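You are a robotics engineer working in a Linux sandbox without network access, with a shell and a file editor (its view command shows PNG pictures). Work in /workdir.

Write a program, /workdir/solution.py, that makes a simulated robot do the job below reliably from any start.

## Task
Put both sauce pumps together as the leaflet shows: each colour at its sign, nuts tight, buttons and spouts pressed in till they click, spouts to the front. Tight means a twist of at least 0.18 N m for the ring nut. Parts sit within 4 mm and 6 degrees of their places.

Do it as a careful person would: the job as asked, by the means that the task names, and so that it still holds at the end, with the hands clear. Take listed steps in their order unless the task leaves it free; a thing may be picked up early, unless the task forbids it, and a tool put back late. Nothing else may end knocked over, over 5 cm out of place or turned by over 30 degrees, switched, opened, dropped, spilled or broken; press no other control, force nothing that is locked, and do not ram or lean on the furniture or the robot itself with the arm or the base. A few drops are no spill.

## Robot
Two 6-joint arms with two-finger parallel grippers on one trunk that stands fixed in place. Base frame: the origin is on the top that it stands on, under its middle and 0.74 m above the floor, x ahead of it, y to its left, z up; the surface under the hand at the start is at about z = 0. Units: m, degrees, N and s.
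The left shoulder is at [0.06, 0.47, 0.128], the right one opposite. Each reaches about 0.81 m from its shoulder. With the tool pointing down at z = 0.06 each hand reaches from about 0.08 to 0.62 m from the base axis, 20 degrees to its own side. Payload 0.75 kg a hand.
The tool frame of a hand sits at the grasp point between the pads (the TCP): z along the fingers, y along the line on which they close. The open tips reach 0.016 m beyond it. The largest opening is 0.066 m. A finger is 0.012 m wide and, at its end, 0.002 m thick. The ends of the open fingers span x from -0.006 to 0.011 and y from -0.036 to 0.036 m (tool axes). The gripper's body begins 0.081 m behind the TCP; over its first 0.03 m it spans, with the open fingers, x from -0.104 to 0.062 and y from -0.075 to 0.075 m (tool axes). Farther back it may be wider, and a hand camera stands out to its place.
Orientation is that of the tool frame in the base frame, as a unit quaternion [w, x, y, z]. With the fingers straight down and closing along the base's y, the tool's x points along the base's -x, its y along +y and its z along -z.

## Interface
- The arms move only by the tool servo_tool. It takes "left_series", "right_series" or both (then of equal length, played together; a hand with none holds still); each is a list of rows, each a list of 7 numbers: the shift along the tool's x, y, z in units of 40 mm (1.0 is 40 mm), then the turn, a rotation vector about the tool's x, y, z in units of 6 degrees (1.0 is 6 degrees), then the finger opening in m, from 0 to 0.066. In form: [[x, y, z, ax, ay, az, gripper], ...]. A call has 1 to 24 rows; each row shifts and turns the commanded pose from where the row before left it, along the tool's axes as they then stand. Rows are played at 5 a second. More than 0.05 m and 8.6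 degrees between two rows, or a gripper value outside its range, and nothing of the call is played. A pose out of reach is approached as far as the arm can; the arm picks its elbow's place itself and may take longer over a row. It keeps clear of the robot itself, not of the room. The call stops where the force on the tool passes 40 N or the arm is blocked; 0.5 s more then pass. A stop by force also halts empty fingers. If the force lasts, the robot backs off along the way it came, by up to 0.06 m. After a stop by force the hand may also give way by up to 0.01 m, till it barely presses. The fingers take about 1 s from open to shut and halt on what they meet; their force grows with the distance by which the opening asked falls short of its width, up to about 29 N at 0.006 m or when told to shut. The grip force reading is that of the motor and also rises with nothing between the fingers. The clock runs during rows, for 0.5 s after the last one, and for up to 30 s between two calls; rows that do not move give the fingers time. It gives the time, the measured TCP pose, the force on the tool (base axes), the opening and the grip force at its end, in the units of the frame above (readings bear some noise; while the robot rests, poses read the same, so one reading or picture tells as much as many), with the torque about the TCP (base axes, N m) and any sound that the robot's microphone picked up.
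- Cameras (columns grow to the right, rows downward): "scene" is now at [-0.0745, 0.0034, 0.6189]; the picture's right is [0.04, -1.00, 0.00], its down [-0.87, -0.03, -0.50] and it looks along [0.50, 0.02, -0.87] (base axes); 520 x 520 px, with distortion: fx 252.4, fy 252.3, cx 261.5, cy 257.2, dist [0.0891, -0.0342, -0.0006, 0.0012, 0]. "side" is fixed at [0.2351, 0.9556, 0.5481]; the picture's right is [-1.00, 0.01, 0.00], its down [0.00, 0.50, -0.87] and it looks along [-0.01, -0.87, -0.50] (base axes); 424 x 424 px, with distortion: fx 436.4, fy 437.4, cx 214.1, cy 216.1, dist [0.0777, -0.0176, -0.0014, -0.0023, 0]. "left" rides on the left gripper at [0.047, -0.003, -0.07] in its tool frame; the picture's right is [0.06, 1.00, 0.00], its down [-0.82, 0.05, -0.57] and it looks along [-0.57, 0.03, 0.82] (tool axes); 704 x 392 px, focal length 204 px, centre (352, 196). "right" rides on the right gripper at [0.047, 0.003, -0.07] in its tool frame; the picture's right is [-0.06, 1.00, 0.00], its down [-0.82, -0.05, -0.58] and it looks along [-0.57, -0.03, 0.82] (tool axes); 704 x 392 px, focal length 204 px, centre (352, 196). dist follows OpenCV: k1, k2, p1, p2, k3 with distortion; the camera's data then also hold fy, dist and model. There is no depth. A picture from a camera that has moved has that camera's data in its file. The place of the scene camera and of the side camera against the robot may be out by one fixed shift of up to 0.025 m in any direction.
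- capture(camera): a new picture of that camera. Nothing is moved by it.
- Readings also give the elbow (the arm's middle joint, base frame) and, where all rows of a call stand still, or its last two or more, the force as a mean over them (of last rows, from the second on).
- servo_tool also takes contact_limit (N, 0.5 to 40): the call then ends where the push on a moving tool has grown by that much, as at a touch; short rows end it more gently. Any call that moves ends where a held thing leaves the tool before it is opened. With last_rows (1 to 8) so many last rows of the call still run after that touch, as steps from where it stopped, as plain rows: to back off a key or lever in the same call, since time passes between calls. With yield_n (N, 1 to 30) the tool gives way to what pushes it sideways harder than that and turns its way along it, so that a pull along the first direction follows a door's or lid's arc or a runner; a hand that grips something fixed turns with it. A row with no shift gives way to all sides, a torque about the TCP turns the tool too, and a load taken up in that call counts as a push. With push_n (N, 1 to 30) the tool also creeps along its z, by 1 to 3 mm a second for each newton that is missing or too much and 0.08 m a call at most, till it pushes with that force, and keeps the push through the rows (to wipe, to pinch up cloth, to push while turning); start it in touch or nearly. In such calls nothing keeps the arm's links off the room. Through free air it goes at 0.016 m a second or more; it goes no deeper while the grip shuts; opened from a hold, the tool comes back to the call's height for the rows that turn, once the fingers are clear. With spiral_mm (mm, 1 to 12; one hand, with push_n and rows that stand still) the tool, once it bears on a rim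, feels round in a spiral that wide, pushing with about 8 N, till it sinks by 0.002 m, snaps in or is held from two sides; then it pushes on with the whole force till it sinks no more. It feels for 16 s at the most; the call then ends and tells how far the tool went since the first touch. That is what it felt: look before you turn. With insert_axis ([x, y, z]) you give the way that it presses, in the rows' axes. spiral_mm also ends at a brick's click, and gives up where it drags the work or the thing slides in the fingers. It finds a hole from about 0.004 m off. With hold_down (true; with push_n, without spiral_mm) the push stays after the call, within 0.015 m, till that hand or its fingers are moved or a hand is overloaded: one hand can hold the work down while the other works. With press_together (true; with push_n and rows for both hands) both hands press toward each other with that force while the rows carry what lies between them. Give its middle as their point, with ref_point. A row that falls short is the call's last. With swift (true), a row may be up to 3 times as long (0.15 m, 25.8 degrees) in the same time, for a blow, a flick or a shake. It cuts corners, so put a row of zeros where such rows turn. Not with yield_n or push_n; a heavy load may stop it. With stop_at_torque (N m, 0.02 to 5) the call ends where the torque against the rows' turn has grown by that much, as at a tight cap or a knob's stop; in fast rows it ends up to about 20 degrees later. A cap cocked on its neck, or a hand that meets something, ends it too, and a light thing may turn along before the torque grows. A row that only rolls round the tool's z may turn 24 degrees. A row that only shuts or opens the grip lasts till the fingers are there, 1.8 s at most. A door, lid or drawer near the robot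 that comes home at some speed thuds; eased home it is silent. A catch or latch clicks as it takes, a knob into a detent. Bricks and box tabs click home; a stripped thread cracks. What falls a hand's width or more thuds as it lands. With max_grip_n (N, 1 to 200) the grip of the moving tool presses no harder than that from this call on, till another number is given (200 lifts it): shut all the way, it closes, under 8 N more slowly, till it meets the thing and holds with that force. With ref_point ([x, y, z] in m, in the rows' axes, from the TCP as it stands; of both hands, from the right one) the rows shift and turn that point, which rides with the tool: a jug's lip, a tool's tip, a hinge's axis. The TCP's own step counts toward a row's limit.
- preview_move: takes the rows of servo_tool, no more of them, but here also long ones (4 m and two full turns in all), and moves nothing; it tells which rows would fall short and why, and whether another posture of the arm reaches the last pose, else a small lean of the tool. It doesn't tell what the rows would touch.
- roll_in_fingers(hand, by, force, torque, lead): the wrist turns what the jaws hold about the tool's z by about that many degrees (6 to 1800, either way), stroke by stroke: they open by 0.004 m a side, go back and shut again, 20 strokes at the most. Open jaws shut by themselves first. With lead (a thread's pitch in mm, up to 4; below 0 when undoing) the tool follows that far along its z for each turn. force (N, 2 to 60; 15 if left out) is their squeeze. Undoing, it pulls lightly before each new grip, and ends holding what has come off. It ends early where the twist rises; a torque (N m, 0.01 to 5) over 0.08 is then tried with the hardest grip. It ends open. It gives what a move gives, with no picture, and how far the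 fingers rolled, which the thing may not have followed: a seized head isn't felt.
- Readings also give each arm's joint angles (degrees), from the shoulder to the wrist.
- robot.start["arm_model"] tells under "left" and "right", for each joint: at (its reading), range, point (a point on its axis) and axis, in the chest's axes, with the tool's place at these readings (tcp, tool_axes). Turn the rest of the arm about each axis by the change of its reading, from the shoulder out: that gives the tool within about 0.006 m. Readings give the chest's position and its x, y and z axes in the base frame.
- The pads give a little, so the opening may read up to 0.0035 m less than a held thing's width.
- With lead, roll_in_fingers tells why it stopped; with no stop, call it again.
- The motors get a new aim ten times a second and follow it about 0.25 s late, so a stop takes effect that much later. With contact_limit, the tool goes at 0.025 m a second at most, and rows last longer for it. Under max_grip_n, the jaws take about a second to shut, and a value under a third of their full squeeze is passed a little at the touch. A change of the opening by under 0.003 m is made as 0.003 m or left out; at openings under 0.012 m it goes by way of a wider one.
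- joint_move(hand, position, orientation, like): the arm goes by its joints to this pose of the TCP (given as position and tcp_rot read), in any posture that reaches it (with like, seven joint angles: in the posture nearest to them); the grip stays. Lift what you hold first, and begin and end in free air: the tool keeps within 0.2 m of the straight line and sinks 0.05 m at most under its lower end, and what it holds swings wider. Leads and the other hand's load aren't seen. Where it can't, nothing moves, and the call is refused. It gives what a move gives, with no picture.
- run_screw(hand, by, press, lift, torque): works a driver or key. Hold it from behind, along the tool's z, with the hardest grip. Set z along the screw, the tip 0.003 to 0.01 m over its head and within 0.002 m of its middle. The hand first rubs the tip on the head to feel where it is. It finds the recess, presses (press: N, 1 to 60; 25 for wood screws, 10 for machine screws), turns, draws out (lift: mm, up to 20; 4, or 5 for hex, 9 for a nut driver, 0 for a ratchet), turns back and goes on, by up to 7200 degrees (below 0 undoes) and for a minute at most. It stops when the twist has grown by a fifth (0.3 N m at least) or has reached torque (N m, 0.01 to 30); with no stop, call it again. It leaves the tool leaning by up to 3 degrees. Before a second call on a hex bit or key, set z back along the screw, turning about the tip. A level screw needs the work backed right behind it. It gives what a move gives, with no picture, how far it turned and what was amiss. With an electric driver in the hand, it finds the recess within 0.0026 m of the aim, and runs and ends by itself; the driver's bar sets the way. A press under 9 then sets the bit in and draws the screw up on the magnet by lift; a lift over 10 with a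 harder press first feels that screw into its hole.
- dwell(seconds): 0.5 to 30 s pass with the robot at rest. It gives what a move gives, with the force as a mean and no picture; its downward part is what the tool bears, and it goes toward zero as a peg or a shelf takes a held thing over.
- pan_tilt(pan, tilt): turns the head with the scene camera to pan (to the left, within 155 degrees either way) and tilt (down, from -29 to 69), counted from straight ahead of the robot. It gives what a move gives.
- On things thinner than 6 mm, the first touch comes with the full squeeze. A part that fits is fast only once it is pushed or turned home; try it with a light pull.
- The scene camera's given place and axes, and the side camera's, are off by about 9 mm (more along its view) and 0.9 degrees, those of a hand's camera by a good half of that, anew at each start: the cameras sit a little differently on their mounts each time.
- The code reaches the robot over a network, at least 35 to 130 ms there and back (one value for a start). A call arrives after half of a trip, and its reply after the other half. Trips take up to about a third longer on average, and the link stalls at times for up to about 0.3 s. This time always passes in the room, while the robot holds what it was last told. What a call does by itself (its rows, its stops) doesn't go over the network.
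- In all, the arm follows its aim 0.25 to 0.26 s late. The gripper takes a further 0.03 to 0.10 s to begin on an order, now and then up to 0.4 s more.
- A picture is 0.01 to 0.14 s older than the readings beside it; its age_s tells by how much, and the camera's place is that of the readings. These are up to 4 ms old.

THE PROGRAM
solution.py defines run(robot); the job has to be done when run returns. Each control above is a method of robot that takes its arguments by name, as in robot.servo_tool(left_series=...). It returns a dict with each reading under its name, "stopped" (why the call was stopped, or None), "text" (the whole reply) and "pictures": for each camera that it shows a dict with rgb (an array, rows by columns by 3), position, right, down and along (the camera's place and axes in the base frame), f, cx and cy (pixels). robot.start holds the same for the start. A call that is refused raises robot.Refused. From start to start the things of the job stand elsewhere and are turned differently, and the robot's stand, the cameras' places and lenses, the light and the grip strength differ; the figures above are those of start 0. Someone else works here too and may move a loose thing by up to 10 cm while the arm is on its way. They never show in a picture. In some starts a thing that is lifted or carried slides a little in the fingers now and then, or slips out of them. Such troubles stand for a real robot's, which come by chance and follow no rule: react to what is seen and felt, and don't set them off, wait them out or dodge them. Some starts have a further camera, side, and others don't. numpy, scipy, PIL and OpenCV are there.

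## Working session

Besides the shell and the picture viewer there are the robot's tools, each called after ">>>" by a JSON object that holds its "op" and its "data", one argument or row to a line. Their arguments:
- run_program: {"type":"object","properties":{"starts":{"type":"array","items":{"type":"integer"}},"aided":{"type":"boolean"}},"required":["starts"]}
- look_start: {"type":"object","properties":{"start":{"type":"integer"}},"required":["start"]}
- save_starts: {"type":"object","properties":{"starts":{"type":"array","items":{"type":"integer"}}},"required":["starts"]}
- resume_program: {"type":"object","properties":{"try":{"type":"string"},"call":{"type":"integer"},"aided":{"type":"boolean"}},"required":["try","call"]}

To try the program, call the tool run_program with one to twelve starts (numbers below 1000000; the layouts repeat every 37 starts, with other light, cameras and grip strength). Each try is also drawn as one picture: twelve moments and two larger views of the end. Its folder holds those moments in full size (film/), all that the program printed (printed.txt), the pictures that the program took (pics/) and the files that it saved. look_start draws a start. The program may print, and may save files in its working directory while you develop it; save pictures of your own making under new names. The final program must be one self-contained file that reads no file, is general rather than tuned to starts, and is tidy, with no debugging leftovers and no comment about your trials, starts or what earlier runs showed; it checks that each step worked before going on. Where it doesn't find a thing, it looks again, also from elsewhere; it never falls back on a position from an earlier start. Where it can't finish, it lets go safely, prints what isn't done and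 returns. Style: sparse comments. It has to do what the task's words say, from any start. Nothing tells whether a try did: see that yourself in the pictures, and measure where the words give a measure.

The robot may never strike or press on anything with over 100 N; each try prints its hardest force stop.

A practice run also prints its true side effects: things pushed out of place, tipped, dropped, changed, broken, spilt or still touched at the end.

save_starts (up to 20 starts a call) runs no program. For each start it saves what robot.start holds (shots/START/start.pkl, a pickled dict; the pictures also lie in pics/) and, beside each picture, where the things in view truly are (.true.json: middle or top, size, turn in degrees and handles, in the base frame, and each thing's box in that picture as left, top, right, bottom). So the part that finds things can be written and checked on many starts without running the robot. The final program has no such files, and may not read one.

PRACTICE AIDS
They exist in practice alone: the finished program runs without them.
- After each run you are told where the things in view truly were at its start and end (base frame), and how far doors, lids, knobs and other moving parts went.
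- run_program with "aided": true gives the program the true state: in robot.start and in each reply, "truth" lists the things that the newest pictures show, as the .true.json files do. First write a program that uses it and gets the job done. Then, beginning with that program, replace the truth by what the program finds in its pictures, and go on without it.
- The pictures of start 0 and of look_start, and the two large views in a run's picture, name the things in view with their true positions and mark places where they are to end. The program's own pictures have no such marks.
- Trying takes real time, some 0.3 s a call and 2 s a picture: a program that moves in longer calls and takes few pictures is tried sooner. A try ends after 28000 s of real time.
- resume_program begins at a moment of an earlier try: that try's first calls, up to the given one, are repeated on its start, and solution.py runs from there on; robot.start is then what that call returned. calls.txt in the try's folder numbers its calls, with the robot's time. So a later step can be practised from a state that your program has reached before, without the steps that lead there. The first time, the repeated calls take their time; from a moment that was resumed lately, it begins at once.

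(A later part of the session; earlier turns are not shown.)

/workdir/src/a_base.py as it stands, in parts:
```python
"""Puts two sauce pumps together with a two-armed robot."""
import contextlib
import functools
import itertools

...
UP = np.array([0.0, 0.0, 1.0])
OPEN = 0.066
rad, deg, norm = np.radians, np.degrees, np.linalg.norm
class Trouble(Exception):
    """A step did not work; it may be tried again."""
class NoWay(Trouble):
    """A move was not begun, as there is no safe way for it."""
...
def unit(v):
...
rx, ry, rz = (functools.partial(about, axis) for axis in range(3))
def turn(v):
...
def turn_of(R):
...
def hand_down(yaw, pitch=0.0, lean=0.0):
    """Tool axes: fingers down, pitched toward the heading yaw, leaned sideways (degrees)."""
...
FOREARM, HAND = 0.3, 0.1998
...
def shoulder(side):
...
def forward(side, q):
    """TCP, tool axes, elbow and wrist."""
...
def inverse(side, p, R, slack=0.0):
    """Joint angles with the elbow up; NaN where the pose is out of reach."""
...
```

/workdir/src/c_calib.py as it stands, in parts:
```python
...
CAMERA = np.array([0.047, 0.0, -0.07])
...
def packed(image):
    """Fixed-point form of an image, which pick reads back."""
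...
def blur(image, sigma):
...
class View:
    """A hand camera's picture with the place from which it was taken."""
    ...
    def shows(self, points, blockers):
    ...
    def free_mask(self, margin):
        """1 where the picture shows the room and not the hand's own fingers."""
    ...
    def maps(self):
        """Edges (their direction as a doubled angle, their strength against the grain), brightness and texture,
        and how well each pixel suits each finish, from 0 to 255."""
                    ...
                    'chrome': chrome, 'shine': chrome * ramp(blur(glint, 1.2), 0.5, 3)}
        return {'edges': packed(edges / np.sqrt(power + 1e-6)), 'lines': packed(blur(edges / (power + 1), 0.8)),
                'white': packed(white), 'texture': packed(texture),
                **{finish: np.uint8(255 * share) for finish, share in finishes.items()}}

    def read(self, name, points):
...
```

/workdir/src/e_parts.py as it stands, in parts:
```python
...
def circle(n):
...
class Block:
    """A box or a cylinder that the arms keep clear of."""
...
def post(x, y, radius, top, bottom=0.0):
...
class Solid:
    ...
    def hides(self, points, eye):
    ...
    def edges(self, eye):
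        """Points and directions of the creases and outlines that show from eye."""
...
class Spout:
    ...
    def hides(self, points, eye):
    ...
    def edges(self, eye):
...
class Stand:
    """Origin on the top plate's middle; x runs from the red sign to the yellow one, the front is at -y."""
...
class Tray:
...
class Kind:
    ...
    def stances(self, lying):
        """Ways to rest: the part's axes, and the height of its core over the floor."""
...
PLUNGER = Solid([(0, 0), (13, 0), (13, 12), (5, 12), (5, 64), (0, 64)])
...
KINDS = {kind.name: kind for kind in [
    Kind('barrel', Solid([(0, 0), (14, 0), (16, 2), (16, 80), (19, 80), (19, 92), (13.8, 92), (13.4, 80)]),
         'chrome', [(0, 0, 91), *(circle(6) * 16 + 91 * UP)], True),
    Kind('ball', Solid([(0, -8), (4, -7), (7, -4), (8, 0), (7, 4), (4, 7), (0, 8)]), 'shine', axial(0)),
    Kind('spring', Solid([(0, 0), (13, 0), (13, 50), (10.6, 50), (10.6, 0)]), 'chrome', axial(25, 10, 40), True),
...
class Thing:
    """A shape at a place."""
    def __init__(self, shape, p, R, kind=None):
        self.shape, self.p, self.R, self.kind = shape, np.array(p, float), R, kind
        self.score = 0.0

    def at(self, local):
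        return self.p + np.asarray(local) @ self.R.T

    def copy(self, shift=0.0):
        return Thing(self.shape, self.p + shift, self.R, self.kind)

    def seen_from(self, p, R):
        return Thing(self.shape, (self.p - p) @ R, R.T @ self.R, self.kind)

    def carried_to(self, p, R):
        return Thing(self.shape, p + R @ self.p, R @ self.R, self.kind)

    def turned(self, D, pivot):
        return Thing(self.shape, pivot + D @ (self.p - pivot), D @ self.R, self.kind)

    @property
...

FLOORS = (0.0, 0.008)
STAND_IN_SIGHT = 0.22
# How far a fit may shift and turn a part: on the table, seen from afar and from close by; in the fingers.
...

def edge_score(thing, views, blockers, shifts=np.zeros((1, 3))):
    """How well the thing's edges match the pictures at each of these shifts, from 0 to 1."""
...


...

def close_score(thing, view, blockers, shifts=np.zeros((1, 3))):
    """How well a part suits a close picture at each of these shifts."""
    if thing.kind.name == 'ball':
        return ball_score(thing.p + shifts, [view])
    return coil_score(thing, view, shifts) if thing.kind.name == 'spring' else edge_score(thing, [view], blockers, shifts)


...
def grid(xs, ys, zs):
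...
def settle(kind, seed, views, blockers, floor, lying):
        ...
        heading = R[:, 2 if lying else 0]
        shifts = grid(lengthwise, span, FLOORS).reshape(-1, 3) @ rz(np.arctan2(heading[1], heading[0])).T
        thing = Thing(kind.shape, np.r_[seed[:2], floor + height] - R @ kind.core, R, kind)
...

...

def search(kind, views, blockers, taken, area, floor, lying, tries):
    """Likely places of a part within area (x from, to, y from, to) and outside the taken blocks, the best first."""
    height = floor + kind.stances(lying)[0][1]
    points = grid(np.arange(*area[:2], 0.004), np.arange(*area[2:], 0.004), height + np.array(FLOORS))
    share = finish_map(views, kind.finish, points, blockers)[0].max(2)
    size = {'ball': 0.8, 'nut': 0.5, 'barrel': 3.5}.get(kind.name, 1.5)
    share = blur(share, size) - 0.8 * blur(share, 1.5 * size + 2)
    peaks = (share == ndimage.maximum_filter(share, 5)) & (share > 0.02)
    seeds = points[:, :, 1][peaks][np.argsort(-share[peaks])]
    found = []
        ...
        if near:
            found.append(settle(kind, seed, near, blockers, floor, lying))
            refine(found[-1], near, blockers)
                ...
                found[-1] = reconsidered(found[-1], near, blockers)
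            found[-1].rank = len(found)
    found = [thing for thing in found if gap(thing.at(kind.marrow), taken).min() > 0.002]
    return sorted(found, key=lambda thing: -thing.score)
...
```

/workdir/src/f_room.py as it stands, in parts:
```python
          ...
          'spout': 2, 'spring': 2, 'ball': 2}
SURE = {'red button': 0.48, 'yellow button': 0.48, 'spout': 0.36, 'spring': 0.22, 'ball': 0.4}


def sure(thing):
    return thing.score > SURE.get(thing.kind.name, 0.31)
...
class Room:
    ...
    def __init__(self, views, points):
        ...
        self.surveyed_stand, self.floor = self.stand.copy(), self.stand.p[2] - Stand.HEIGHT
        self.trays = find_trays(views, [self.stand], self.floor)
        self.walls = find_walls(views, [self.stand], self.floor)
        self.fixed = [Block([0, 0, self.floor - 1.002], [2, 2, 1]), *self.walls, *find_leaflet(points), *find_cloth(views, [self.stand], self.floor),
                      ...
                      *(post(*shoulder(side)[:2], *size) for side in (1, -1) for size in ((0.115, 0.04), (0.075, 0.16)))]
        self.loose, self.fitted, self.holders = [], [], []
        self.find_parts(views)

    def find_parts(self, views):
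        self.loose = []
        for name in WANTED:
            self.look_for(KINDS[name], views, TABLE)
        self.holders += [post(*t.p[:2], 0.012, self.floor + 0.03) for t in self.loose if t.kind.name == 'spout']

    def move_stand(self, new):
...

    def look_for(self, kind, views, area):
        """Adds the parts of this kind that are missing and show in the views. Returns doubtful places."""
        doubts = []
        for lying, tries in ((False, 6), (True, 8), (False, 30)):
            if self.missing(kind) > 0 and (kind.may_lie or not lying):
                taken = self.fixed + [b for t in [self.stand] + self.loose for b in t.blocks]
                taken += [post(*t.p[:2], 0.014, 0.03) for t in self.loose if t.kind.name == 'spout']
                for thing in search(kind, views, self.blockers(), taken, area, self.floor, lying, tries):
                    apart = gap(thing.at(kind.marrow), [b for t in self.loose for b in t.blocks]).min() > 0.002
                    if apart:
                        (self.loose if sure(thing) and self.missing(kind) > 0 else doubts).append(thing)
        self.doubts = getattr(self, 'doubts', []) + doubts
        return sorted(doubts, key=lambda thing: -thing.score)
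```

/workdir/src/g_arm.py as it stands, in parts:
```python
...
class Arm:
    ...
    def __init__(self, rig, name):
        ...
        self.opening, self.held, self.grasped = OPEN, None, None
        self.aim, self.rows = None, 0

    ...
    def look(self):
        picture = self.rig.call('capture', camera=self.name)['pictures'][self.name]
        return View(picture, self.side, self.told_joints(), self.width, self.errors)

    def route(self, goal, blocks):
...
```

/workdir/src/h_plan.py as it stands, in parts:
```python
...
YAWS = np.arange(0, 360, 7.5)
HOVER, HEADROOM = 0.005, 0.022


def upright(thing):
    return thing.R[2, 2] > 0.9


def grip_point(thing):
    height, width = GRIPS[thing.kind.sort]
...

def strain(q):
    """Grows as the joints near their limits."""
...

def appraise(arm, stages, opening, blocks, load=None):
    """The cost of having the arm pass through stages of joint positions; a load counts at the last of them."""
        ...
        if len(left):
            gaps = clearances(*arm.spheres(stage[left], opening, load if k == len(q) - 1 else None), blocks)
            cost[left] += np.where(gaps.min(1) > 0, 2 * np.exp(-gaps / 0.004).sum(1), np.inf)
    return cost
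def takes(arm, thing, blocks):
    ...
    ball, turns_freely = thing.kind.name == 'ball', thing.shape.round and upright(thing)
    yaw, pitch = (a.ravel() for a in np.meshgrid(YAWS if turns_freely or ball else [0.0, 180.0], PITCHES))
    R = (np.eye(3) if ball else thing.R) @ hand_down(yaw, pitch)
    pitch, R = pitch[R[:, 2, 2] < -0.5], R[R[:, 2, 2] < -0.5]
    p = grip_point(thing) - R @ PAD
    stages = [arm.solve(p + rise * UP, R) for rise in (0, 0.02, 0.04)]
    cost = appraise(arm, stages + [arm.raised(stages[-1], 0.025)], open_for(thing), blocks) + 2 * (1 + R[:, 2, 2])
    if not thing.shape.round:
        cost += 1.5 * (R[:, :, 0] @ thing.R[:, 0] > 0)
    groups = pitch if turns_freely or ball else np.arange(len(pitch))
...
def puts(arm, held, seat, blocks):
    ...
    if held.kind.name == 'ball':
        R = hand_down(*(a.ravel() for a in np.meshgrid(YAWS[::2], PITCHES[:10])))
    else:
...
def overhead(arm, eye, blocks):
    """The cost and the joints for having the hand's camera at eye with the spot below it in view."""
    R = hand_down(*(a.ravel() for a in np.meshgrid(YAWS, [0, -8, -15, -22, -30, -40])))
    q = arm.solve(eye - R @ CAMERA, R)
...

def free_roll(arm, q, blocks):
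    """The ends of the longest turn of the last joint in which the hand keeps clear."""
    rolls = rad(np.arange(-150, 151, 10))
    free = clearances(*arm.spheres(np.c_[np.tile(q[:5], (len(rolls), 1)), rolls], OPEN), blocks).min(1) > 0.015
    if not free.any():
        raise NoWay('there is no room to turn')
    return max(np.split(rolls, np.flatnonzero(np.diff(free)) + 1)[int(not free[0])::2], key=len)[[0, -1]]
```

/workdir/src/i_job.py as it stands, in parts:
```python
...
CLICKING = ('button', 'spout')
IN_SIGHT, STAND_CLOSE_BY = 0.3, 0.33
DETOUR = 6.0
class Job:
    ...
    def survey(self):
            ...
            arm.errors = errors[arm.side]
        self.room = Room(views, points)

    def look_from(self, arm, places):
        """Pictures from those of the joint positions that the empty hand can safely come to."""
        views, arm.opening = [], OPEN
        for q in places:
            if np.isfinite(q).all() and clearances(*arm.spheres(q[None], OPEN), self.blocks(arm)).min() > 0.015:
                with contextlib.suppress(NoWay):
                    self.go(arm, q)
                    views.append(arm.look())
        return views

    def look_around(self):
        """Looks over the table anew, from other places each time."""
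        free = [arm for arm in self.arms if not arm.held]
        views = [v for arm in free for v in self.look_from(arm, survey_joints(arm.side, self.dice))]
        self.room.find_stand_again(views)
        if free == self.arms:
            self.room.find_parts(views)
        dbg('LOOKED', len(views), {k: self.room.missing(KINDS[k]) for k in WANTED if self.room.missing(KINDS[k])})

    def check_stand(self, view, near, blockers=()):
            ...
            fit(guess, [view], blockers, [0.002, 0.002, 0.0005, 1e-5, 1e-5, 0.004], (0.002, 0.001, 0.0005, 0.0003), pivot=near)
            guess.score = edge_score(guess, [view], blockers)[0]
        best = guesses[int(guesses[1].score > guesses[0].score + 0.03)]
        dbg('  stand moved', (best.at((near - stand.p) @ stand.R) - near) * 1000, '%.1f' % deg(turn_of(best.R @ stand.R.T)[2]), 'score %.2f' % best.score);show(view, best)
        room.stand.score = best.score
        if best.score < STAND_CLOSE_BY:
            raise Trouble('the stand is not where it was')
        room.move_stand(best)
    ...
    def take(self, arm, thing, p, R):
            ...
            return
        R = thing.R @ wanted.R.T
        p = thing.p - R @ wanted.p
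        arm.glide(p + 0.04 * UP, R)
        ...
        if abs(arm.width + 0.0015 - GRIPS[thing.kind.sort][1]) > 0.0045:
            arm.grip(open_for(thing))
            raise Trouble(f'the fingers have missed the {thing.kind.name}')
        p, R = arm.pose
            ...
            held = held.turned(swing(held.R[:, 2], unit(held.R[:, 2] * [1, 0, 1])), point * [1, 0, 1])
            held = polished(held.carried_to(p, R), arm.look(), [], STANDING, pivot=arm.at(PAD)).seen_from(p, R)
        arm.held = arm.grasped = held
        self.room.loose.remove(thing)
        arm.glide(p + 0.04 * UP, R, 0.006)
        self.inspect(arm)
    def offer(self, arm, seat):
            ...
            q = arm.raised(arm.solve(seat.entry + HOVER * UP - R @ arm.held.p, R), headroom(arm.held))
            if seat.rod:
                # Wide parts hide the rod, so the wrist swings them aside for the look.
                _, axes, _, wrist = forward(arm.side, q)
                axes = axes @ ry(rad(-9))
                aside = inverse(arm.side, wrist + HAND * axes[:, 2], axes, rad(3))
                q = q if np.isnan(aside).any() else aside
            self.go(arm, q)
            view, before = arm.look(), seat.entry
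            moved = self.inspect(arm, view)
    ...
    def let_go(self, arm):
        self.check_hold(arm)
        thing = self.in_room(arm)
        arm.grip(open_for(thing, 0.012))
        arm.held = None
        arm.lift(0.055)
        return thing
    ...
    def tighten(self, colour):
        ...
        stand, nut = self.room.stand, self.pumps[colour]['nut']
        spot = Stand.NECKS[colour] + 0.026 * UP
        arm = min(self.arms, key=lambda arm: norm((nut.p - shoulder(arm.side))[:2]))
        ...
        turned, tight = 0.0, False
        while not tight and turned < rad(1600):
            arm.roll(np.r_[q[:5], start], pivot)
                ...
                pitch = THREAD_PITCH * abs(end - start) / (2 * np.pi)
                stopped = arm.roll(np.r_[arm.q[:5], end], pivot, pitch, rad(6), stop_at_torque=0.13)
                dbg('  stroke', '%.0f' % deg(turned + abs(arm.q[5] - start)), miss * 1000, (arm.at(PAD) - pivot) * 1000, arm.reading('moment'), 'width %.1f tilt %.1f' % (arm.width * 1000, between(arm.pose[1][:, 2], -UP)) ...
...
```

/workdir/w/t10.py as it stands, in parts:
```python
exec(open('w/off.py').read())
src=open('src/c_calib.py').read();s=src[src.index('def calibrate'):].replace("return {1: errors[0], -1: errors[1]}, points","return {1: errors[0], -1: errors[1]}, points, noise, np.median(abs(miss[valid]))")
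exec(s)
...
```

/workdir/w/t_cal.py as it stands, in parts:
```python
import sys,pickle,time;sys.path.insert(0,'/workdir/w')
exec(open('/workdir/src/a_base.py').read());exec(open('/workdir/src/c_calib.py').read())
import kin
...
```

```bash
cd /workdir; export OMP_NUM_THREADS=1; cp -r src w/src_ctx7; python3 - <<'X'
import re
def sub(f,a,b,n=1):
    s=open('src/'+f).read();assert s.count(a)>=1,(f,a);assert n!=1 or s.count(a)==1,(f,a,s.count(a));open('src/'+f,'w').write(s.replace(a,b))
sub('a_base.py','import contextlib\n','import contextlib\nimport copy\n')
# Thing with pattern
sub('e_parts.py','''        self.score = 0.0

    def at''','''        self.score, self.pattern = 0.0, None

    def at''')
sub('e_parts.py','''    def copy(self, shift=0.0):
        return Thing(self.shape, self.p + shift, self.R, self.kind)

    def seen_from(self, p, R):
        return Thing(self.shape, (self.p - p) @ R, R.T @ self.R, self.kind)

    def carried_to(self, p, R):
        return Thing(self.shape, p + R @ self.p, R @ self.R, self.kind)

    def turned(self, D, pivot):
        return Thing(self.shape, pivot + D @ (self.p - pivot), D @ self.R, self.kind)
''','''    def put(self, p, R):
        other = copy.copy(self)
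        other.p, other.R = p, R
        return other

    def copy(self, shift=0.0):
        return self.put(self.p + shift, self.R)

    def seen_from(self, p, R):
        return self.put((self.p - p) @ R, R.T @ self.R)

    def carried_to(self, p, R):
        return self.put(p + R @ self.p, R @ self.R)

    def turned(self, D, pivot):
        return self.put(pivot + D @ (self.p - pivot), D @ self.R)
''')
sub('e_parts.py','''def close_score(thing, view, blockers, shifts=np.zeros((1, 3))):
    """How well a part suits a close picture at each of these shifts."""
    if thing.kind.name == 'ball':
        return ball_score(thing.p + shifts, [view])
    return coil_score(thing, view, shifts) if thing.kind.name == 'spring' else edge_score(thing, [view], blockers, shifts)
''','''def coil_pattern(spring, view, shifts):
    """The light and dark of the spring's upper coils, at each shift."""
    points = np.vstack([circle(48) * 0.0118 + z * UP for z in np.arange(0.025, 0.053, 0.0007)])
    return unit(view.read('ripple', spring.at(points) + shifts[:, None]))


def close_score(thing, view, blockers, shifts=UNMOVED):
    """How well a part suits a close picture at each of these shifts."""
    if thing.kind.name == 'ball':
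        return ball_score(thing.p + shifts, [view])
    if thing.kind.name != 'spring':
        return edge_score(thing, [view], blockers, shifts)
    outline = coil_score(thing, view, shifts)
    return outline if thing.pattern is None else outline / 2 + coil_pattern(thing, view, shifts) @ thing.pattern
''')
sub('e_parts.py','def edge_score(thing, views, blockers, shifts=np.zeros((1, 3))):','def edge_score(thing, views, blockers, shifts=UNMOVED):')
sub('e_parts.py','FLOORS = (0.0, 0.008)\n','UNMOVED = np.zeros((1, 3))\n')
sub('c_calib.py',"""        return {'edges': packed""","""        ripple = white - blur(white, 2.5)
        return {'edges': packed""")
sub('c_calib.py',"""'texture': packed(texture),\n""","""'texture': packed(texture), 'ripple': packed(ripple / np.sqrt(blur(ripple ** 2, 3) + 0.1)),\n""")
sub('c_calib.py',"""their strength against the grain), brightness and texture,""","""their strength against the grain), brightness, texture, ripple,""")
# floors from trays
sub('e_parts.py','shifts = grid(lengthwise, span, FLOORS)','shifts = grid(lengthwise, span, [0])')
sub('e_parts.py','''def search(kind, views, blockers, taken, area, floor, lying, tries):
    """Likely places of a part within area (x from, to, y from, to) and outside the taken blocks, the best first."""
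    height = floor + kind.stances(lying)[0][1]
    points = grid(np.arange(*area[:2], 0.004), np.arange(*area[2:], 0.004), height + np.array(FLOORS))
    share = finish_map(views, kind.finish, points, blockers)[0].max(2)
''','''def search(kind, views, blockers, taken, ground, lying, tries):
    """Likely places of a part on a grid of ground points and outside the taken blocks, the best first."""
    height = kind.stances(lying)[0][1]
    points = ground + height * UP
    share = finish_map(views, kind.finish, points, blockers)[0]
''')
sub('e_parts.py','seeds = points[:, :, 1][peaks]','seeds = points[peaks]')
sub('e_parts.py','settle(kind, seed, near, blockers, floor, lying))','settle(kind, seed, near, blockers, seed[2] - height, lying))')
sub('e_parts.py','            found[-1].rank = len(found)\n','')
s=open('src/f_room.py').read()
i=s.index('    def look_for(')
s=s[:i]+'''    def look_for(self, kind, views, area):
        """Adds the parts of this kind that are missing and show within area (x from, to, y from, to). Returns doubtful places."""
        ground = grid(np.arange(*area[:2], 0.004), np.arange(*area[2:], 0.004), [0.0])[:, :, 0]
        ground[..., 2], doubts = self.floor_at(ground), []
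        for lying, tries in ((False, 6), (True, 8), (False, 30)):
            if self.missing(kind) > 0 and (kind.may_lie or not lying):
                taken = self.fixed + [b for t in [self.stand] + self.loose for b in t.blocks]
                taken += [] if kind.name == 'spout' else self.holders
                taken += [post(*p[:2], 0.008, 0.2) for name, p in self.vacant if name == kind.name]
                for thing in search(kind, views, self.blockers(), taken, ground, lying, tries):
                    if gap(thing.at(kind.marrow), [b for t in self.loose for b in t.blocks]).min() > 0.002:
                        (self.loose if sure(thing) and self.missing(kind) > 0 else doubts).append(thing)
        if kind.name == 'spout':
            self.holders += [post(*t.p[:2], 0.012, self.floor + 0.03) for t in self.loose if t.kind is kind and upright(t)]
        return [thing.at(kind.core) for thing in sorted(doubts, key=lambda thing: -thing.score)]


'''
open('src/f_room.py','w').write(s)
sub('f_room.py',"""        self.trays = find_trays(views, [self.stand], self.floor)
        self.walls""","""        self.walls""")
sub('f_room.py','''        self.loose, self.fitted, self.holders = [], [], []
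        self.find_parts(views)

    def find_parts(self, views):
        self.loose = []
        for name in WANTED:
            self.look_for(KINDS[name], views, TABLE)
        self.holders += [post(*t.p[:2], 0.012, self.floor + 0.03) for t in self.loose if t.kind.name == 'spout']
''','''        self.trays, self.loose, self.fitted, self.holders, self.vacant = [], [], [], [], []

    def find_parts(self, views):
        """Finds the trays and the loose parts anew. Returns doubtful places by kind."""
        self.trays = find_trays(views, [self.stand], self.floor)
        self.loose = [thing for thing in self.loose if thing.p[2] > self.stand.p[2] - 0.02]
        return {name: self.look_for(KINDS[name], views, TABLE) for name in WANTED}
''')
sub('f_room.py',"'ball': 0.4}","'ball': 0.5}")
sub('f_room.py','''def sure(thing):''','''def upright(thing):
    return thing.R[2, 2] > 0.9


def sure(thing):''')
sub('h_plan.py','''def upright(thing):
    return thing.R[2, 2] > 0.9


''','')
# planner
sub('h_plan.py',"cost[left] += np.where(gaps.min(1) > 0, 2 * np.exp(-gaps / 0.004).sum(1), np.inf)",
 "cost[left] += np.where(gaps.min(1) > -0.002, 2 * np.exp(-gaps / np.where(gaps > 0, 0.004, 0.0015)).sum(1), np.inf)")
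sub('h_plan.py','''    yaw, pitch = (a.ravel() for a in np.meshgrid(YAWS if turns_freely or ball else [0.0, 180.0], PITCHES))
    R = (np.eye(3) if ball else thing.R) @ hand_down(yaw, pitch)
    pitch, R = pitch[R[:, 2, 2] < -0.5], R[R[:, 2, 2] < -0.5]
    p = grip_point(thing) - R @ PAD
''','''    yaw, pitch, off = combined(YAWS if turns_freely or ball else [0.0, 180.0], PITCHES, [0, -0.0025, 0.0025] if ball else [0])
    R = (np.eye(3) if ball else thing.R) @ hand_down(yaw, pitch)
    pitch, off, R = (values[R[:, 2, 2] < -0.5] for values in (pitch, off, R))
    p = grip_point(thing) - R @ PAD + off[:, None] * R[:, :, 0]
''')
sub('h_plan.py',"open_for(thing), blocks) + 2 * (1 + R[:, 2, 2])\n","open_for(thing), blocks)\n    cost += 2 * (1 + R[:, 2, 2]) + 600 * np.abs(off)\n")
sub('h_plan.py',"hand_down(*(a.ravel() for a in np.meshgrid(YAWS[::2], PITCHES[:10])))","hand_down(*combined(YAWS[::2], PITCHES[:10]))")
sub('h_plan.py',"hand_down(*(a.ravel() for a in np.meshgrid(YAWS, [0, -8, -15, -22, -30, -40])))","hand_down(*combined(YAWS, [0, -8, -15, -22, -30, -40]))")
sub('h_plan.py','''def strain(q):''','''def combined(*values):
    return [a.ravel() for a in np.meshgrid(*values)]


def strain(q):''')
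sub('h_plan.py','''def free_roll(arm, q, blocks):
    """The ends of the longest turn of the last joint in which the hand keeps clear."""
    rolls = rad(np.arange(-150, 151, 10))
    free = clearances(*arm.spheres(np.c_[np.tile(q[:5], (len(rolls), 1)), rolls], OPEN), blocks).min(1) > 0.015
    if not free.any():
        raise NoWay('there is no room to turn')
    return max(np.split(rolls, np.flatnonzero(np.diff(free)) + 1)[int(not free[0])::2], key=len)[[0, -1]]
''','''def vantages(arm, point, blocks, blockers):
    """Up to three joint positions from which the hand's camera sees a point from close by and from different sides."""
    R = hand_down(*combined(YAWS[::2], np.arange(-30, 61, 15)))
    eyes = point - 0.23 * R @ ry(rad(-12))[:, 2]
    p, chosen = eyes - R @ CAMERA, []
    q = arm.solve(p, R)
    cost = np.where(p[:, 2] > point[2] + 0.11, appraise(arm, [q], OPEN, blocks), np.inf)
    for k in np.flatnonzero(np.isfinite(cost)):
        cost[k] += 9 * any(thing.hides(point[None], eyes[k])[0] for thing in blockers)
    while len(chosen) < 3 and cost.min() < 8:
        chosen.append(q[cost.argmin()])
        cost += 9 * np.exp(-(norm(eyes - eyes[cost.argmin()], axis=1) / 0.07) ** 2)
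    return chosen


def peeking(arm, q, seat, room, blocks):
    """Joint positions near q, with the wrist swung so that the held part does not hide its seat."""
    _, R, _, wrist = forward(arm.side, q)
    lean, pitch = combined([0, -10, 10], [0, -9, 9, -18, 18])
    R = R @ rx(rad(lean)) @ ry(rad(pitch))
    options = inverse(arm.side, wrist + HAND * R[..., 2], R, rad(3))
    cost = appraise(arm, [options], arm.width, blocks, arm.held.at(arm.held.shape.cloud), 0.015) + 0.04 * np.hypot(lean, pitch)
    for k in np.flatnonzero(np.isfinite(cost)):
        view, blockers = arm.foreseen(options[k]), [arm.held.carried_to(*arm.pose_at(options[k])), *room.fitted]
        points = room.stand.edges(view, blockers)[0]
        cost[k] += 3 * np.exp(-len(points) / 60) + 2 * np.exp(-(norm(points - seat.base.at(seat.point), axis=1) < 0.045).sum() / 30)
        if seat.rod:
            cost[k] += 2 * np.mean(~view.shows(seat.rod.at(circle(12) * 0.005 + PLUNGER.height * UP), blockers[:1]))
    return options[cost.argmin()] if np.isfinite(cost.min()) else q


def free_roll(arm, q, blocks):
    """The ends of a stroke of the last joint, near its middle, in which the hand keeps clear."""
    for middle in rad(sorted(np.arange(-90, 91, 10), key=abs)):
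        rolls = middle + STROKE * np.linspace(-0.5, 0.5, 12)
        if clearances(*arm.spheres(np.c_[np.tile(q[:5], (len(rolls), 1)), rolls], OPEN), blocks).min() > 0.015:
            return rolls[[0, -1]]
    raise NoWay('there is no room to turn')
''')
sub('h_plan.py','HOVER, HEADROOM = 0.005, 0.022','HOVER, HEADROOM, STROKE = 0.005, 0.022, rad(138)')
sub('h_plan.py','def appraise(arm, stages, opening, blocks, load=None):','def appraise(arm, stages, opening, blocks, load=None, margin=0.0):')
sub('h_plan.py',"load if k == len(q) - 1 else None), blocks)\n","load if k == len(q) - 1 else None), blocks) - margin\n")
# arm
sub('g_arm.py','''        return View(picture, self.side, self.told_joints(), self.width, self.errors)
''','''        self.view = View(picture, self.side, self.told_joints(), self.width, self.errors)
        return self.view

    def foreseen(self, q):
        """The last view as if it had been taken at other joint positions, to tell what would show from there."""
        view = copy.copy(self.view)
        view.q = q - self.errors[:6]
        view.place(self.errors)
        return view
''')
sub('g_arm.py','self.aim, self.rows = None, 0','self.aim, self.rows, self.view = None, 0, None')
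# job
sub('i_job.py','''        self.room = Room(views, points)
''','''        self.room = Room(views, points)
        self.find_parts(views)

    def find_parts(self, views):
        """Finds the loose parts. Any that the views leave in doubt are sought from close by."""
        room = self.room
        doubts = room.find_parts(views)
        cells = grid([0.15, 0.32, 0.48], np.linspace(-0.52, 0.52, 7), [room.floor + 0.02]).reshape(-1, 3)
        cells = cells[gap(cells, room.fixed[-4:] + room.stand.blocks) > 0]
        seen = sum(view.shows(cells, room.blockers()) / norm(cells - view.C, axis=1) ** 2 for view in views)
        places = [(name, place) for rank in range(3) for name in doubts for place in doubts[name][rank:rank + 1]]
        for wanted, place in places + [(None, cell) for cell in cells[np.argsort(seen)]]:
            missing = [name for name in WANTED if room.missing(KINDS[name]) > 0]
            if wanted in missing or missing and not wanted:
                arm = self.arms[int(place[1] < 0)]
                close = self.look_from(arm, vantages(arm, place, self.blocks(arm), room.blockers()))
                for name in missing if len(close) > 1 else ():
                    room.look_for(KINDS[name], close, np.repeat(place[:2], 2) + [-0.12, 0.12] * 2)
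                dbg('SEEK', wanted, place, len(close), missing)
''')
sub('i_job.py','''            self.room.find_parts(views)
''','''            self.find_parts(views)
''')
sub('i_job.py','''            if seat.rod:
                # Wide parts hide the rod, so the wrist swings them aside for the look.
                _, axes, _, wrist = forward(arm.side, q)
                axes = axes @ ry(rad(-9))
                aside = inverse(arm.side, wrist + HAND * axes[:, 2], axes, rad(3))
                q = q if np.isnan(aside).any() else aside
            self.go(arm, q)
''','''            self.go(arm, peeking(arm, q, seat, self.room, self.blocks(arm)) if seat.base is self.room.stand else q)
''')
sub('i_job.py','''            guess.score = edge_score(guess, [view], blockers)[0]
        best''','''            guess.score = edge_score(guess, [view], blockers)[0]
        count = len(stand.edges(view, blockers)[0])
        if count < 40:
            dbg('  stand hidden', count)
            return
        best''')
sub('i_job.py',"""'score %.2f' % best.score);show(view, best)
        room.stand.score = best.score
""","""'score %.2f n %d' % (best.score, count));show(view, best)
        room.stand.score = best.score = best.score * (count + 40) / (count + 10)
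""")
sub('i_job.py','IN_SIGHT, STAND_CLOSE_BY = 0.3, 0.33','IN_SIGHT, STAND_CLOSE_BY = 0.3, 0.37')
sub('i_job.py','''            arm.grip(open_for(thing))
            raise Trouble(f'the fingers have missed''','''            self.room.vacant += [(thing.kind.name, thing.at(thing.kind.core))] * (arm.width < 0.003 and doubted)
            arm.grip(open_for(thing))
            raise Trouble(f'the fingers have missed''')
sub('i_job.py','''        R = thing.R @ wanted.R.T
''','''        R, doubted = thing.R @ wanted.R.T, any(norm(thing.p - p) < 0.006 for p in self.doubted)
''')
sub('i_job.py','''            held = polished(held.carried_to(p, R), arm.look(), [], STANDING, pivot=arm.at(PAD)).seen_from(p, R)
''','''            held = polished(held.carried_to(p, R), arm.look(), [], STANDING, pivot=arm.at(PAD))
            held.pattern = coil_pattern(held, arm.view, UNMOVED)[0] if thing.kind.name == 'spring' else None
            held = held.seen_from(p, R)
''')
sub('i_job.py','''        thing = self.in_room(arm)
        arm.grip(open_for(thing, 0.012))
        arm.held = None
''','''        thing = self.in_room(arm)
        arm.grip(open_for(thing, 0.012))
        arm.held = thing.pattern = None
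''')
sub('i_job.py','spot = Stand.NECKS[colour] + 0.026 * UP','spot = Stand.NECKS[colour] + 0.022 * UP')
sub('i_job.py','pivot, pitch, rad(6), stop_at_torque=0.13)','pivot, pitch, rad(7), stop_at_torque=0.13)')
sub('i_job.py','while not tight and turned < rad(1600):','while not tight and turned < rad(1800):')
X
sed -i 's/rm.fixed=\[Block(\*b) for b in S\[.fixed.\]\];/rm.vacant=[];&/' w/dev.py
cat > w/t21.py <<'X'
# spring tracking replay
exec(open('w/off.py').read())
K=KINDS['spring']
for run in sys.argv[1:]:
    D,V=load(run,lazy=True);b=D.get('base',0)
    for i,v in enumerate(V):
        if not(v.held and v.held[0]=='spring'): continue
        first=not(V[i-1].held)
        for w in (v,V[i-1]):
            if not hasattr(w,'rgb'): w.rgb=cv2.imread(w.file)[:,:,::-1].copy();w.free=w.free_mask(2)
        if first:
            ref=V[i-1];g=Thing(K.shape,v.held[1],v.held[2],K);g.pattern=coil_pattern(g.carried_to(*ref.hand),ref,UNMOVED)[0];print(run,'ref',ref.call+b)
        p,R=v.hand;t0=time.time();now=in_fingers([g.carried_to(p,R)],v,p+R@PAD,R[:,1],.009)
        print('  ',v.call+b,(now.seen_from(p,R).p-g.p)*1000,deg(turn_of(R.T@now.R@g.R.T)),'%.2f %.1fs'%(now.score,time.time()-t0))
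X
python3 w/t21.py 027_start0 027_start3 027_start1 027_start10 024_start0 | awk '{printf "%s | ", $0; if (NR%2==0) print ""}'
```

```text
027_start0 ref 166 |    168 [0.06 0.   0.01] [-0.  0. -0.] 1.18 0.4s | 
   170 [-0.25  0.33 -0.08] [-0.  0. -0.] 0.72 0.4s |    172 [-0.23  0.35 -0.09] [ 0.  0. -0.] 0.79 0.4s | 
   174 [-0.23  0.35 -0.09] [0. 0. 0.] 0.70 0.5s | 027_start0 ref 190 | 
   192 [-0.08 -0.   -0.  ] [-0.  0. -0.] 1.08 0.5s |    194 [ 0.49 -0.11 -0.01] [-0.  0.  0.] 0.60 0.5s | 
   200 [ 0.5  -0.12  0.01] [ 0. -0. -0.] 0.59 0.5s | 027_start3 ref 164 | 
   166 [ 0.06  0.   -0.01] [-0. -0. -0.] 1.25 0.4s |    168 [ 0.02 -0.08  0.  ] [0. 0. 0.] 0.76 0.4s | 
   170 [-0.   -0.09  0.  ] [ 0. -0.  0.] 0.80 0.4s | 027_start3 ref 185 | 
   187 [-0.04  0.    0.01] [ 0.  0. -0.] 0.97 0.4s |    189 [-0.11  0.16  0.  ] [ 0. -0. -0.] 0.54 0.5s | 
   191 [-0.11  0.1   0.01] [-0. -0.  0.] 0.57 0.4s |    193 [-0.11  0.16  0.  ] [-0.  0. -0.] 0.58 0.4s | 
   195 [-0.1   0.19  0.  ] [0. 0. 0.] 0.53 0.4s |    197 [-0.1   0.18 -0.  ] [-0.  0. -0.] 0.53 0.4s | 
   201 [-0.11  0.15 -0.  ] [-0.  0.  0.] 0.53 0.4s | 027_start1 ref 177 | 
   179 [-0.01  0.    0.  ] [-0.  0.  0.] 1.27 0.4s |    181 [-0.13 -0.05  0.03] [ 0. -0. -0.] 0.91 0.4s | 
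   186 [-0.12 -0.09  0.02] [-0. -0. -0.] 0.86 0.4s | 027_start1 ref 203 | 
   205 [ 0.01 -0.   -0.  ] [ 0. -0. -0.] 1.25 0.4s |    207 [ 0.01 -0.15 -0.  ] [ 0. -0. -0.] 0.69 0.4s | 
   210 [ 0.02 -0.15 -0.  ] [ 0.  0. -0.] 0.58 0.4s | 027_start10 ref 171 | 
   173 [ 0.03  0.   -0.  ] [-0. -0. -0.] 1.25 0.4s |    175 [ 0.5   0.05 -0.01] [-0. -0. -0.] 0.67 0.4s | 
   178 [ 0.5 -0.  -0. ] [ 0.  0. -0.] 0.62 0.4s | 027_start10 ref 194 | 
   196 [ 0.04 -0.    0.  ] [ 0. -0.  0.] 1.23 0.4s |    198 [-0.44 -0.31  0.02] [ 0. -0. -0.] 0.54 0.4s | 
   200 [-0.44 -0.15 -0.  ] [0. 0. 0.] 0.54 0.4s | 024_start0 ref 173 | 
   175 [ 0.48 -0.12  0.14] [-0.  0.  0.] 1.17 0.4s |    177 [ 0.48 -0.12  0.14] [ 0.  0. -0.] 0.65 0.4s | 
   179 [0.46 0.12 0.19] [-0. -0.  0.] 0.65 0.4s |    181 [0.48 0.12 0.14] [-0.  0.  0.] 0.53 0.4s | 
   184 [0.46 0.12 0.18] [-0. -0.  0.] 0.60 0.4s |    188 [0.37 0.05 0.14] [ 0.  0. -0.] 0.54 0.4s | 
   191 [0.47 0.07 0.17] [ 0.  0. -0.] 0.54 0.4s |    195 [0.41 0.16 0.16] [ 0.  0. -0.] 0.57 0.4s | 
   197 [0.38 0.03 0.14] [-0.  0.  0.] 0.57 0.4s |    200 [ 0.41 -0.31  0.16] [-0.  0. -0.] 0.55 0.4s | 
   204 [ 0.24 -0.22  0.05] [-0.  0.  0.] 0.63 0.4s |    206 [0.21 0.08 0.08] [-0.  0.  0.] 0.54 0.4s | 
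   209 [ 0.4  -0.12  0.09] [-0.  0.  0.] 0.62 0.4s |    212 [ 0.41 -0.08  0.16] [0. 0. 0.] 0.70 0.4s | 
   214 [-0.03  0.11 -0.  ] [-0. -0.  0.] 0.60 0.4s |    216 [ 0.39 -0.12  0.15] [ 0. -0.  0.] 0.69 0.4s | 
   219 [-0.15  0.   -0.04] [-0.  0. -0.] 0.60 0.4s |    222 [ 0.26 -0.08  0.1 ] [0. 0. 0.] 0.66 0.4s | 
   225 [0.24 0.23 0.05] [0. 0. 0.] 0.56 0.4s |    227 [0.27 0.1  0.11] [ 0.  0. -0.] 0.69 0.4s | 
   232 [ 0.08 -0.12  0.02] [-0. -0.  0.] 0.57 0.4s |    235 [-0.48 -0.2  -0.15] [ 0. -0.  0.] 0.65 0.4s | 
   237 [-2.02  0.39 -5.3 ] [-0. -3. -0.] 0.62 0.4s |    239 [-0.48 -0.23 -0.14] [ 0. -0.  0.] 0.57 0.4s | 
024_start0 ref 252 |    254 [-0.1   0.23 -0.01] [ 0.  0. -0.] 1.22 0.4s | 
   256 [-0.18  0.23  0.  ] [-0.  0. -0.] 0.75 0.4s |    259 [-0.42  0.35 -0.01] [ 0.  0. -0.] 0.70 0.4s | 
   263 [-0.11  0.23  0.01] [0. 0. 0.] 0.72 0.4s |    270 [-0.08  0.35 -0.  ] [ 0.  0. -0.] 0.70 0.4s | 
   273 [-0.1   0.41  0.01] [0. 0. 0.] 0.77 0.4s |    280 [-0.5   0.29 -0.01] [ 0.  0. -0.] 0.72 0.4s | 
024_start0 ref 295 |    297 [ 0.4   0.14 -0.  ] [-0. -0. -0.] 1.02 0.4s | 
   299 [-0.28  0.7   0.  ] [-0.  0. -0.] 0.41 0.4s |    302 [-0.29  0.6  -0.  ] [-0. -0.  0.] 0.42 0.4s | 
```

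```bash
cd /workdir; export OMP_NUM_THREADS=1; python3 - <<'X'
s=open('w/t21.py').read()
s=s[:s.index('        p,R=v.hand')]+'''        p,R=v.hand;o=[]
        for up,sw in((.006,0),(.011,0),(.005,10)):
            now=in_fingers([g.carried_to(p,R).copy(up*UP).turned(turn(R[:,1]*rad(sw)),p+R@PAD)],v,p+R@PAD,R[:,1]);d=(now.seen_from(p,R).p-g.p)*1000;o.append('%.0f,%.0f'%(d[0],d[2]))
        print(v.call+b,*o,end=' | ')
'''
open('w/t22.py','w').write(s)
X
python3 w/t22.py 027_start0 027_start3 027_start1 027_start10
cat > w/t_plan.py <<'X'
exec(open('/workdir/w/t_find.py').read().split("def test")[0])
def fake_room(s):
    T=truth0(s);rm=Room.__new__(Room);ts=[t for t in T if t['name']=='sauce stand'][0]
    rm.stand=Thing(Stand(),np.r_[ts['centre'][:2],.1257],rz(rad(ts['yaw'])));rm.floor=0;rm.fitted=[];rm.loose=[];rm.vacant=[]
    rm.trays=[Thing(Tray(),np.r_[t['centre'][:2],0],rz(rad(t['yaw']))) for t in T if 'tray' in t['name']]
    rm.fixed=[Block([0,0,-1.002],[2,2,1]),Block([0,-2.62,0],[2,2,2]),post(0,0,.06,.04),post(-.02,0,.045,.7),*(post(*shoulder(side)[:2], *size) for side in (1, -1) for size in ((0.115, 0.04), (0.075, 0.16)))]
    for t in T:
        for k,n in NM.items():
            if n==t['name']:
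                K=KINDS[k];R=np.eye(3)
                if k=='spout': R=rz(rad(t['yaw']-90));p=np.array(t['centre'])-R@[.035,0,.0365]
                else:
                    if t['tilt']>45 and k!='ball': R=rz(rad(t['yaw']))@ry(rad(t['tilt']))
                    p=np.array(t['centre'])-R@[0,0,(K.shape.height+K.shape.bottom)/2]
                rm.loose.append(Thing(K.shape,p,R,K))
    rm.holders=[post(*t.p[:2], 0.012, 0.03) for t in rm.loose if t.kind.name == 'spout'];return rm
if __name__=='__main__': pass
X
python3 - <<'X'
exec(open('/workdir/w/off.py').read())
import collections
print(collections.Counter(t['name'] for s in range(37) for t in truth0(s)))
X
(timeout 560 python3 w/t_plan2.py 0:19 > w/o0.txt 2>&1 &) ; timeout 500 python3 w/t_plan2.py 19:37 > w/o1.txt 2>&1; sleep 15; cat w/o0.txt w/o1.txt | grep -E "FAIL|\*|\)[0-9][0-9]|\)[6-9]" | cut -c1-420
```

```text
027_start0 ref 166
168 0,-0 0,-0 1,-0 | 170 -0,-1 -0,-1 1,-0 | 172 -0,-0 0,-1 1,-0 | 174 -0,-0 -0,-0 1,-0 | 027_start0 ref 190
192 0,-0 0,-0 1,-0 | 194 0,1 0,1 1,-0 | 200 0,1 0,1 1,0 | 027_start3 ref 164
166 0,-0 0,-0 1,-0 | 168 0,-0 0,-0 1,-0 | 170 0,-0 0,-0 1,-0 | 027_start3 ref 185
187 0,-0 0,-0 1,-0 | 189 0,-0 0,-0 1,-0 | 191 -0,-0 0,-0 1,-0 | 193 0,-0 0,-0 1,-0 | 195 0,-0 0,-0 1,-0 | 197 -0,-0 -0,-0 1,-0 | 201 0,-0 0,-0 1,-0 | 027_start1 ref 177
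179 -0,0 -0,0 1,-0 | 181 -0,0 -0,0 1,-0 | 186 -0,-0 -0,-0 1,-0 | 027_start1 ref 203
205 0,0 0,0 1,-0 | 207 -0,0 -0,0 1,0 | 210 -0,0 -0,0 5,1 | 027_start10 ref 171
173 0,0 0,-0 1,-0 | 175 0,1 0,1 0,2 | 178 0,1 0,1 0,2 | 027_start10 ref 194
196 0,0 -0,0 1,-0 | 198 -1,2 0,-2 0,-1 | 200 -3,-0 0,-2 0,-1 | Counter({'pump barrel': 74, 'pump spring': 74, 'ring nut': 74, 'spout': 74, 'valve ball': 71, 'sauce stand': 37, 'red plunger': 37, 'yellow plunger': 37, 'red pump button': 37, 'yellow pump button': 37, 'grey parts tray': 29, 'purple parts tray': 10, 'sauce pump leaflet': 1})
2 barL(14>14)1 barR(0>0)0 balR(-14>0)2 balL(0>8)1 *spr_L(-14>-14)14 *spr_L(0>0)13 *spr_L(-26>63)4 sprR(8>8)1 sprR(0>0)0 pluL(14>14)0 pluR(0>0)0 nutL(8>8)1 nutR(0>0)1 butL(22>21)1 butR(0>0)0 spoR(0>0)2 spoL(0>0)1 24s
4 barR(0>0)0 barL(0>0)0 balR(-8>0)2 balL(14>0)1 sprR(0>0)0 sprL(0>0)0 *plu_R(-41>57)2 pluR(0>0)0 pluL(0>0)0 nutR(0>0)1 nutL(0>0)0 butR(22>22)1 butL(7>8)0 spoR(0>0)1 spoL(0>0)0 21s
8 barL(29>29)2 barR(0>0)0 balR(29>0)4 balR(0>0)1 sprL(22>22)2 sprR(0>0)0 *pluL(0>0)0 pluR(0>0)0 pluR(0>0)0 nutL(22>22)2 nutR(0>0)0 butL(29>29)2 butR(0>0)0 *spoL(22>22)4 spoR(14>14)2 spoR(0>0)2 21s
10 barR(0>0)0 barL(0>0)0 balL(0>0)6 balR(-8>0)1 sprL(0>0)1 sprR(0>0)0 pluR(0>0)0 pluL(0>0)0 nutL(0>0)1 nutR(0>0)0 butR(14>14)1 butL(0>0)0 spoR(0>0)1 spoL(0>0)1 14s
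14 barL(8>8)1 barR(0>0)0 balL(0>0)1 balR(0>0)1 *spr_L(-14>-14)21 *spr_L(0>0)13 *spr_L(0>0)13 *spr_L(0>0)13 *spr_L(0>0)13 *spr_L(0>0)13 pluL(8>8)0 pluR(0>0)0 nutL(0>0)1 nutR(0>0)0 butL(14>14)1 butR(14>14)1 spoR(-8>-8)1 spoL(14>14)1 21s
15 barR(8>8)1 barL(8>7)1 balL(0>0)3 balR(-8>0)2 sprR(8>8)1 sprL(0>0)0 *plu_L(41>-57)4 pluR(8>8)0 pluL(0>0)0 nutL(0>0)1 nutR(8>8)0 butL(14>14)1 butR(0>0)0 spoR(-7>-8)3 spoL(0>0)1 20s
16 barR(8>8)1 barL(8>7)1 balL(8>0)2 ball FAIL Trouble('a ball is not in sight') [] sprL(8>8)1 sprR(0>0)0 pluL(8>8)0 pluR(0>0)0 nutR(0>0)1 nutL(0>0)1 butR(8>8)0 butL(8>7)0 spoL(14>14)1 spoR(-7>-7)1 12s
17 barR(14>14)1 barL(0>0)0 balL(-8>0)6 balR(0>8)1 sprR(8>8)1 sprL(0>0)1 pluR(8>8)0 pluL(0>0)0 nutL(0>0)1 nutR(8>8)0 butR(14>14)0 butL(0>0)0 spoR(0>0)2 spoL(0>0)0 14s
19 barR(22>22)1 barL(0>0)0 balL(0>0)2 balR(0>14)2 sprR(14>14)1 sprL(0>0)0 *plu_R(55>-43)2 pluL(8>8)0 pluL(7>7)0 nutR(14>14)1 nutL(0>0)1 butR(37>37)2 butL(0>0)0 spoR(0>0)1 spoL(0>0)0 23s
24 barL(0>0)0 barR(0>0)0 balL(0>0)1 ball FAIL Trouble('a ball is not in sight') [] sprL(-14>-14)2 sprR(0>0)1 pluL(0>0)0 pluR(0>0)0 nutL(0>0)1 nutR(0>0)1 butL(22>22)1 butR(14>14)1 spoR(-8>-8)1 spoL(0>0)0 11s
25 barL(22>21)1 barR(0>0)0 balR(29>0)9 balR(8>0)1 sprL(14>14)1 sprR(0>0)0 pluL(44>44)3 pluR(0>0)0 nutL(14>14)1 nutR(0>0)1 butL(14>14)1 butR(-8>-8)1 *spoL(14>14)2 spoR(22>22)4 spoR(7>7)1 18s
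26 barL(8>8)1 barR(0>0)0 balL(0>0)2 balR(-14>0)1 sprR(-14>-14)2 sprL(8>8)1 *plu_L(-5>-5)13 *plu_L(-22>76)5 pluR(-14>-14)1 pluL(8>8)0 nutL(0>0)1 nutR(0>0)0 butL(7>7)0 butR(8>8)0 spoR(0>0)2 spoL(15>14)1 15s
28 barL(0>0)0 barR(0>0)0 balL(0>0)2 balR(-8>0)1 sprL(-7>-7)1 sprR(0>0)0 *plu_R(-41>57)2 pluL(0>0)0 pluR(0>0)0 nutL(0>0)1 nutR(0>0)0 butL(14>14)1 butR(0>0)0 spoR(-8>-8)2 spoL(-8>-8)1 19s
30 barL(14>14)1 barR(0>0)0 balL(8>8)2 balR(0>0)1 sprL(8>7)1 sprR(0>0)1 *plu_R(-5>-5)13 *plu_R(-5>-5)13 *plu_R(-5>-5)13 *plu_R(-5>-4)13 *plu_R(-4>-4)13 *plu_R(-4>-4)13 nutL(8>7)1 nutR(0>0)0 butL(14>14)1 butR(0>0)0 spoR(-8>-8)2 spoL(0>0)1 20s
31 barL(37>37)3 barR(0>0)0 balR(-14>0)3 balR(29>0)2 sprR(0>0)0 sprR(0>0)0 *plu_R(-5>-5)13 *plu_R(-5>-5)13 *plu_R(-5>-5)13 *plu_R(-4>-4)13 *plu_R(-4>-4)13 *plu_R(-4>-4)13 nutL(29>29)2 nutR(0>0)1 butR(29>29)2 butR(0>0)0 spoR(-8>-7)7 spoL(22>22)3 23s
32 barL(8>8)1 barR(0>0)0 balR(-8>0)3 ball FAIL Trouble('a ball is not in sight') [] sprL(7>7)1 sprR(0>0)1 pluL(29>29)2 pluR(14>14)1 nutL(0>0)1 nutR(0>0)1 butL(7>7)0 butR(0>0)0 spoR(-8>-8)2 spoL(0>0)0 10s
33 barR(8>8)1 barL(0>0)0 balL(0>0)6 balR(0>0)1 sprR(0>0)1 sprL(0>0)0 pluL(14>14)0 pluR(0>0)0 nutL(0>0)1 nutR(0>0)0 butR(-8>-7)1 butL(0>0)0 spoR(0>0)2 spoL(7>7)1 15s
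```

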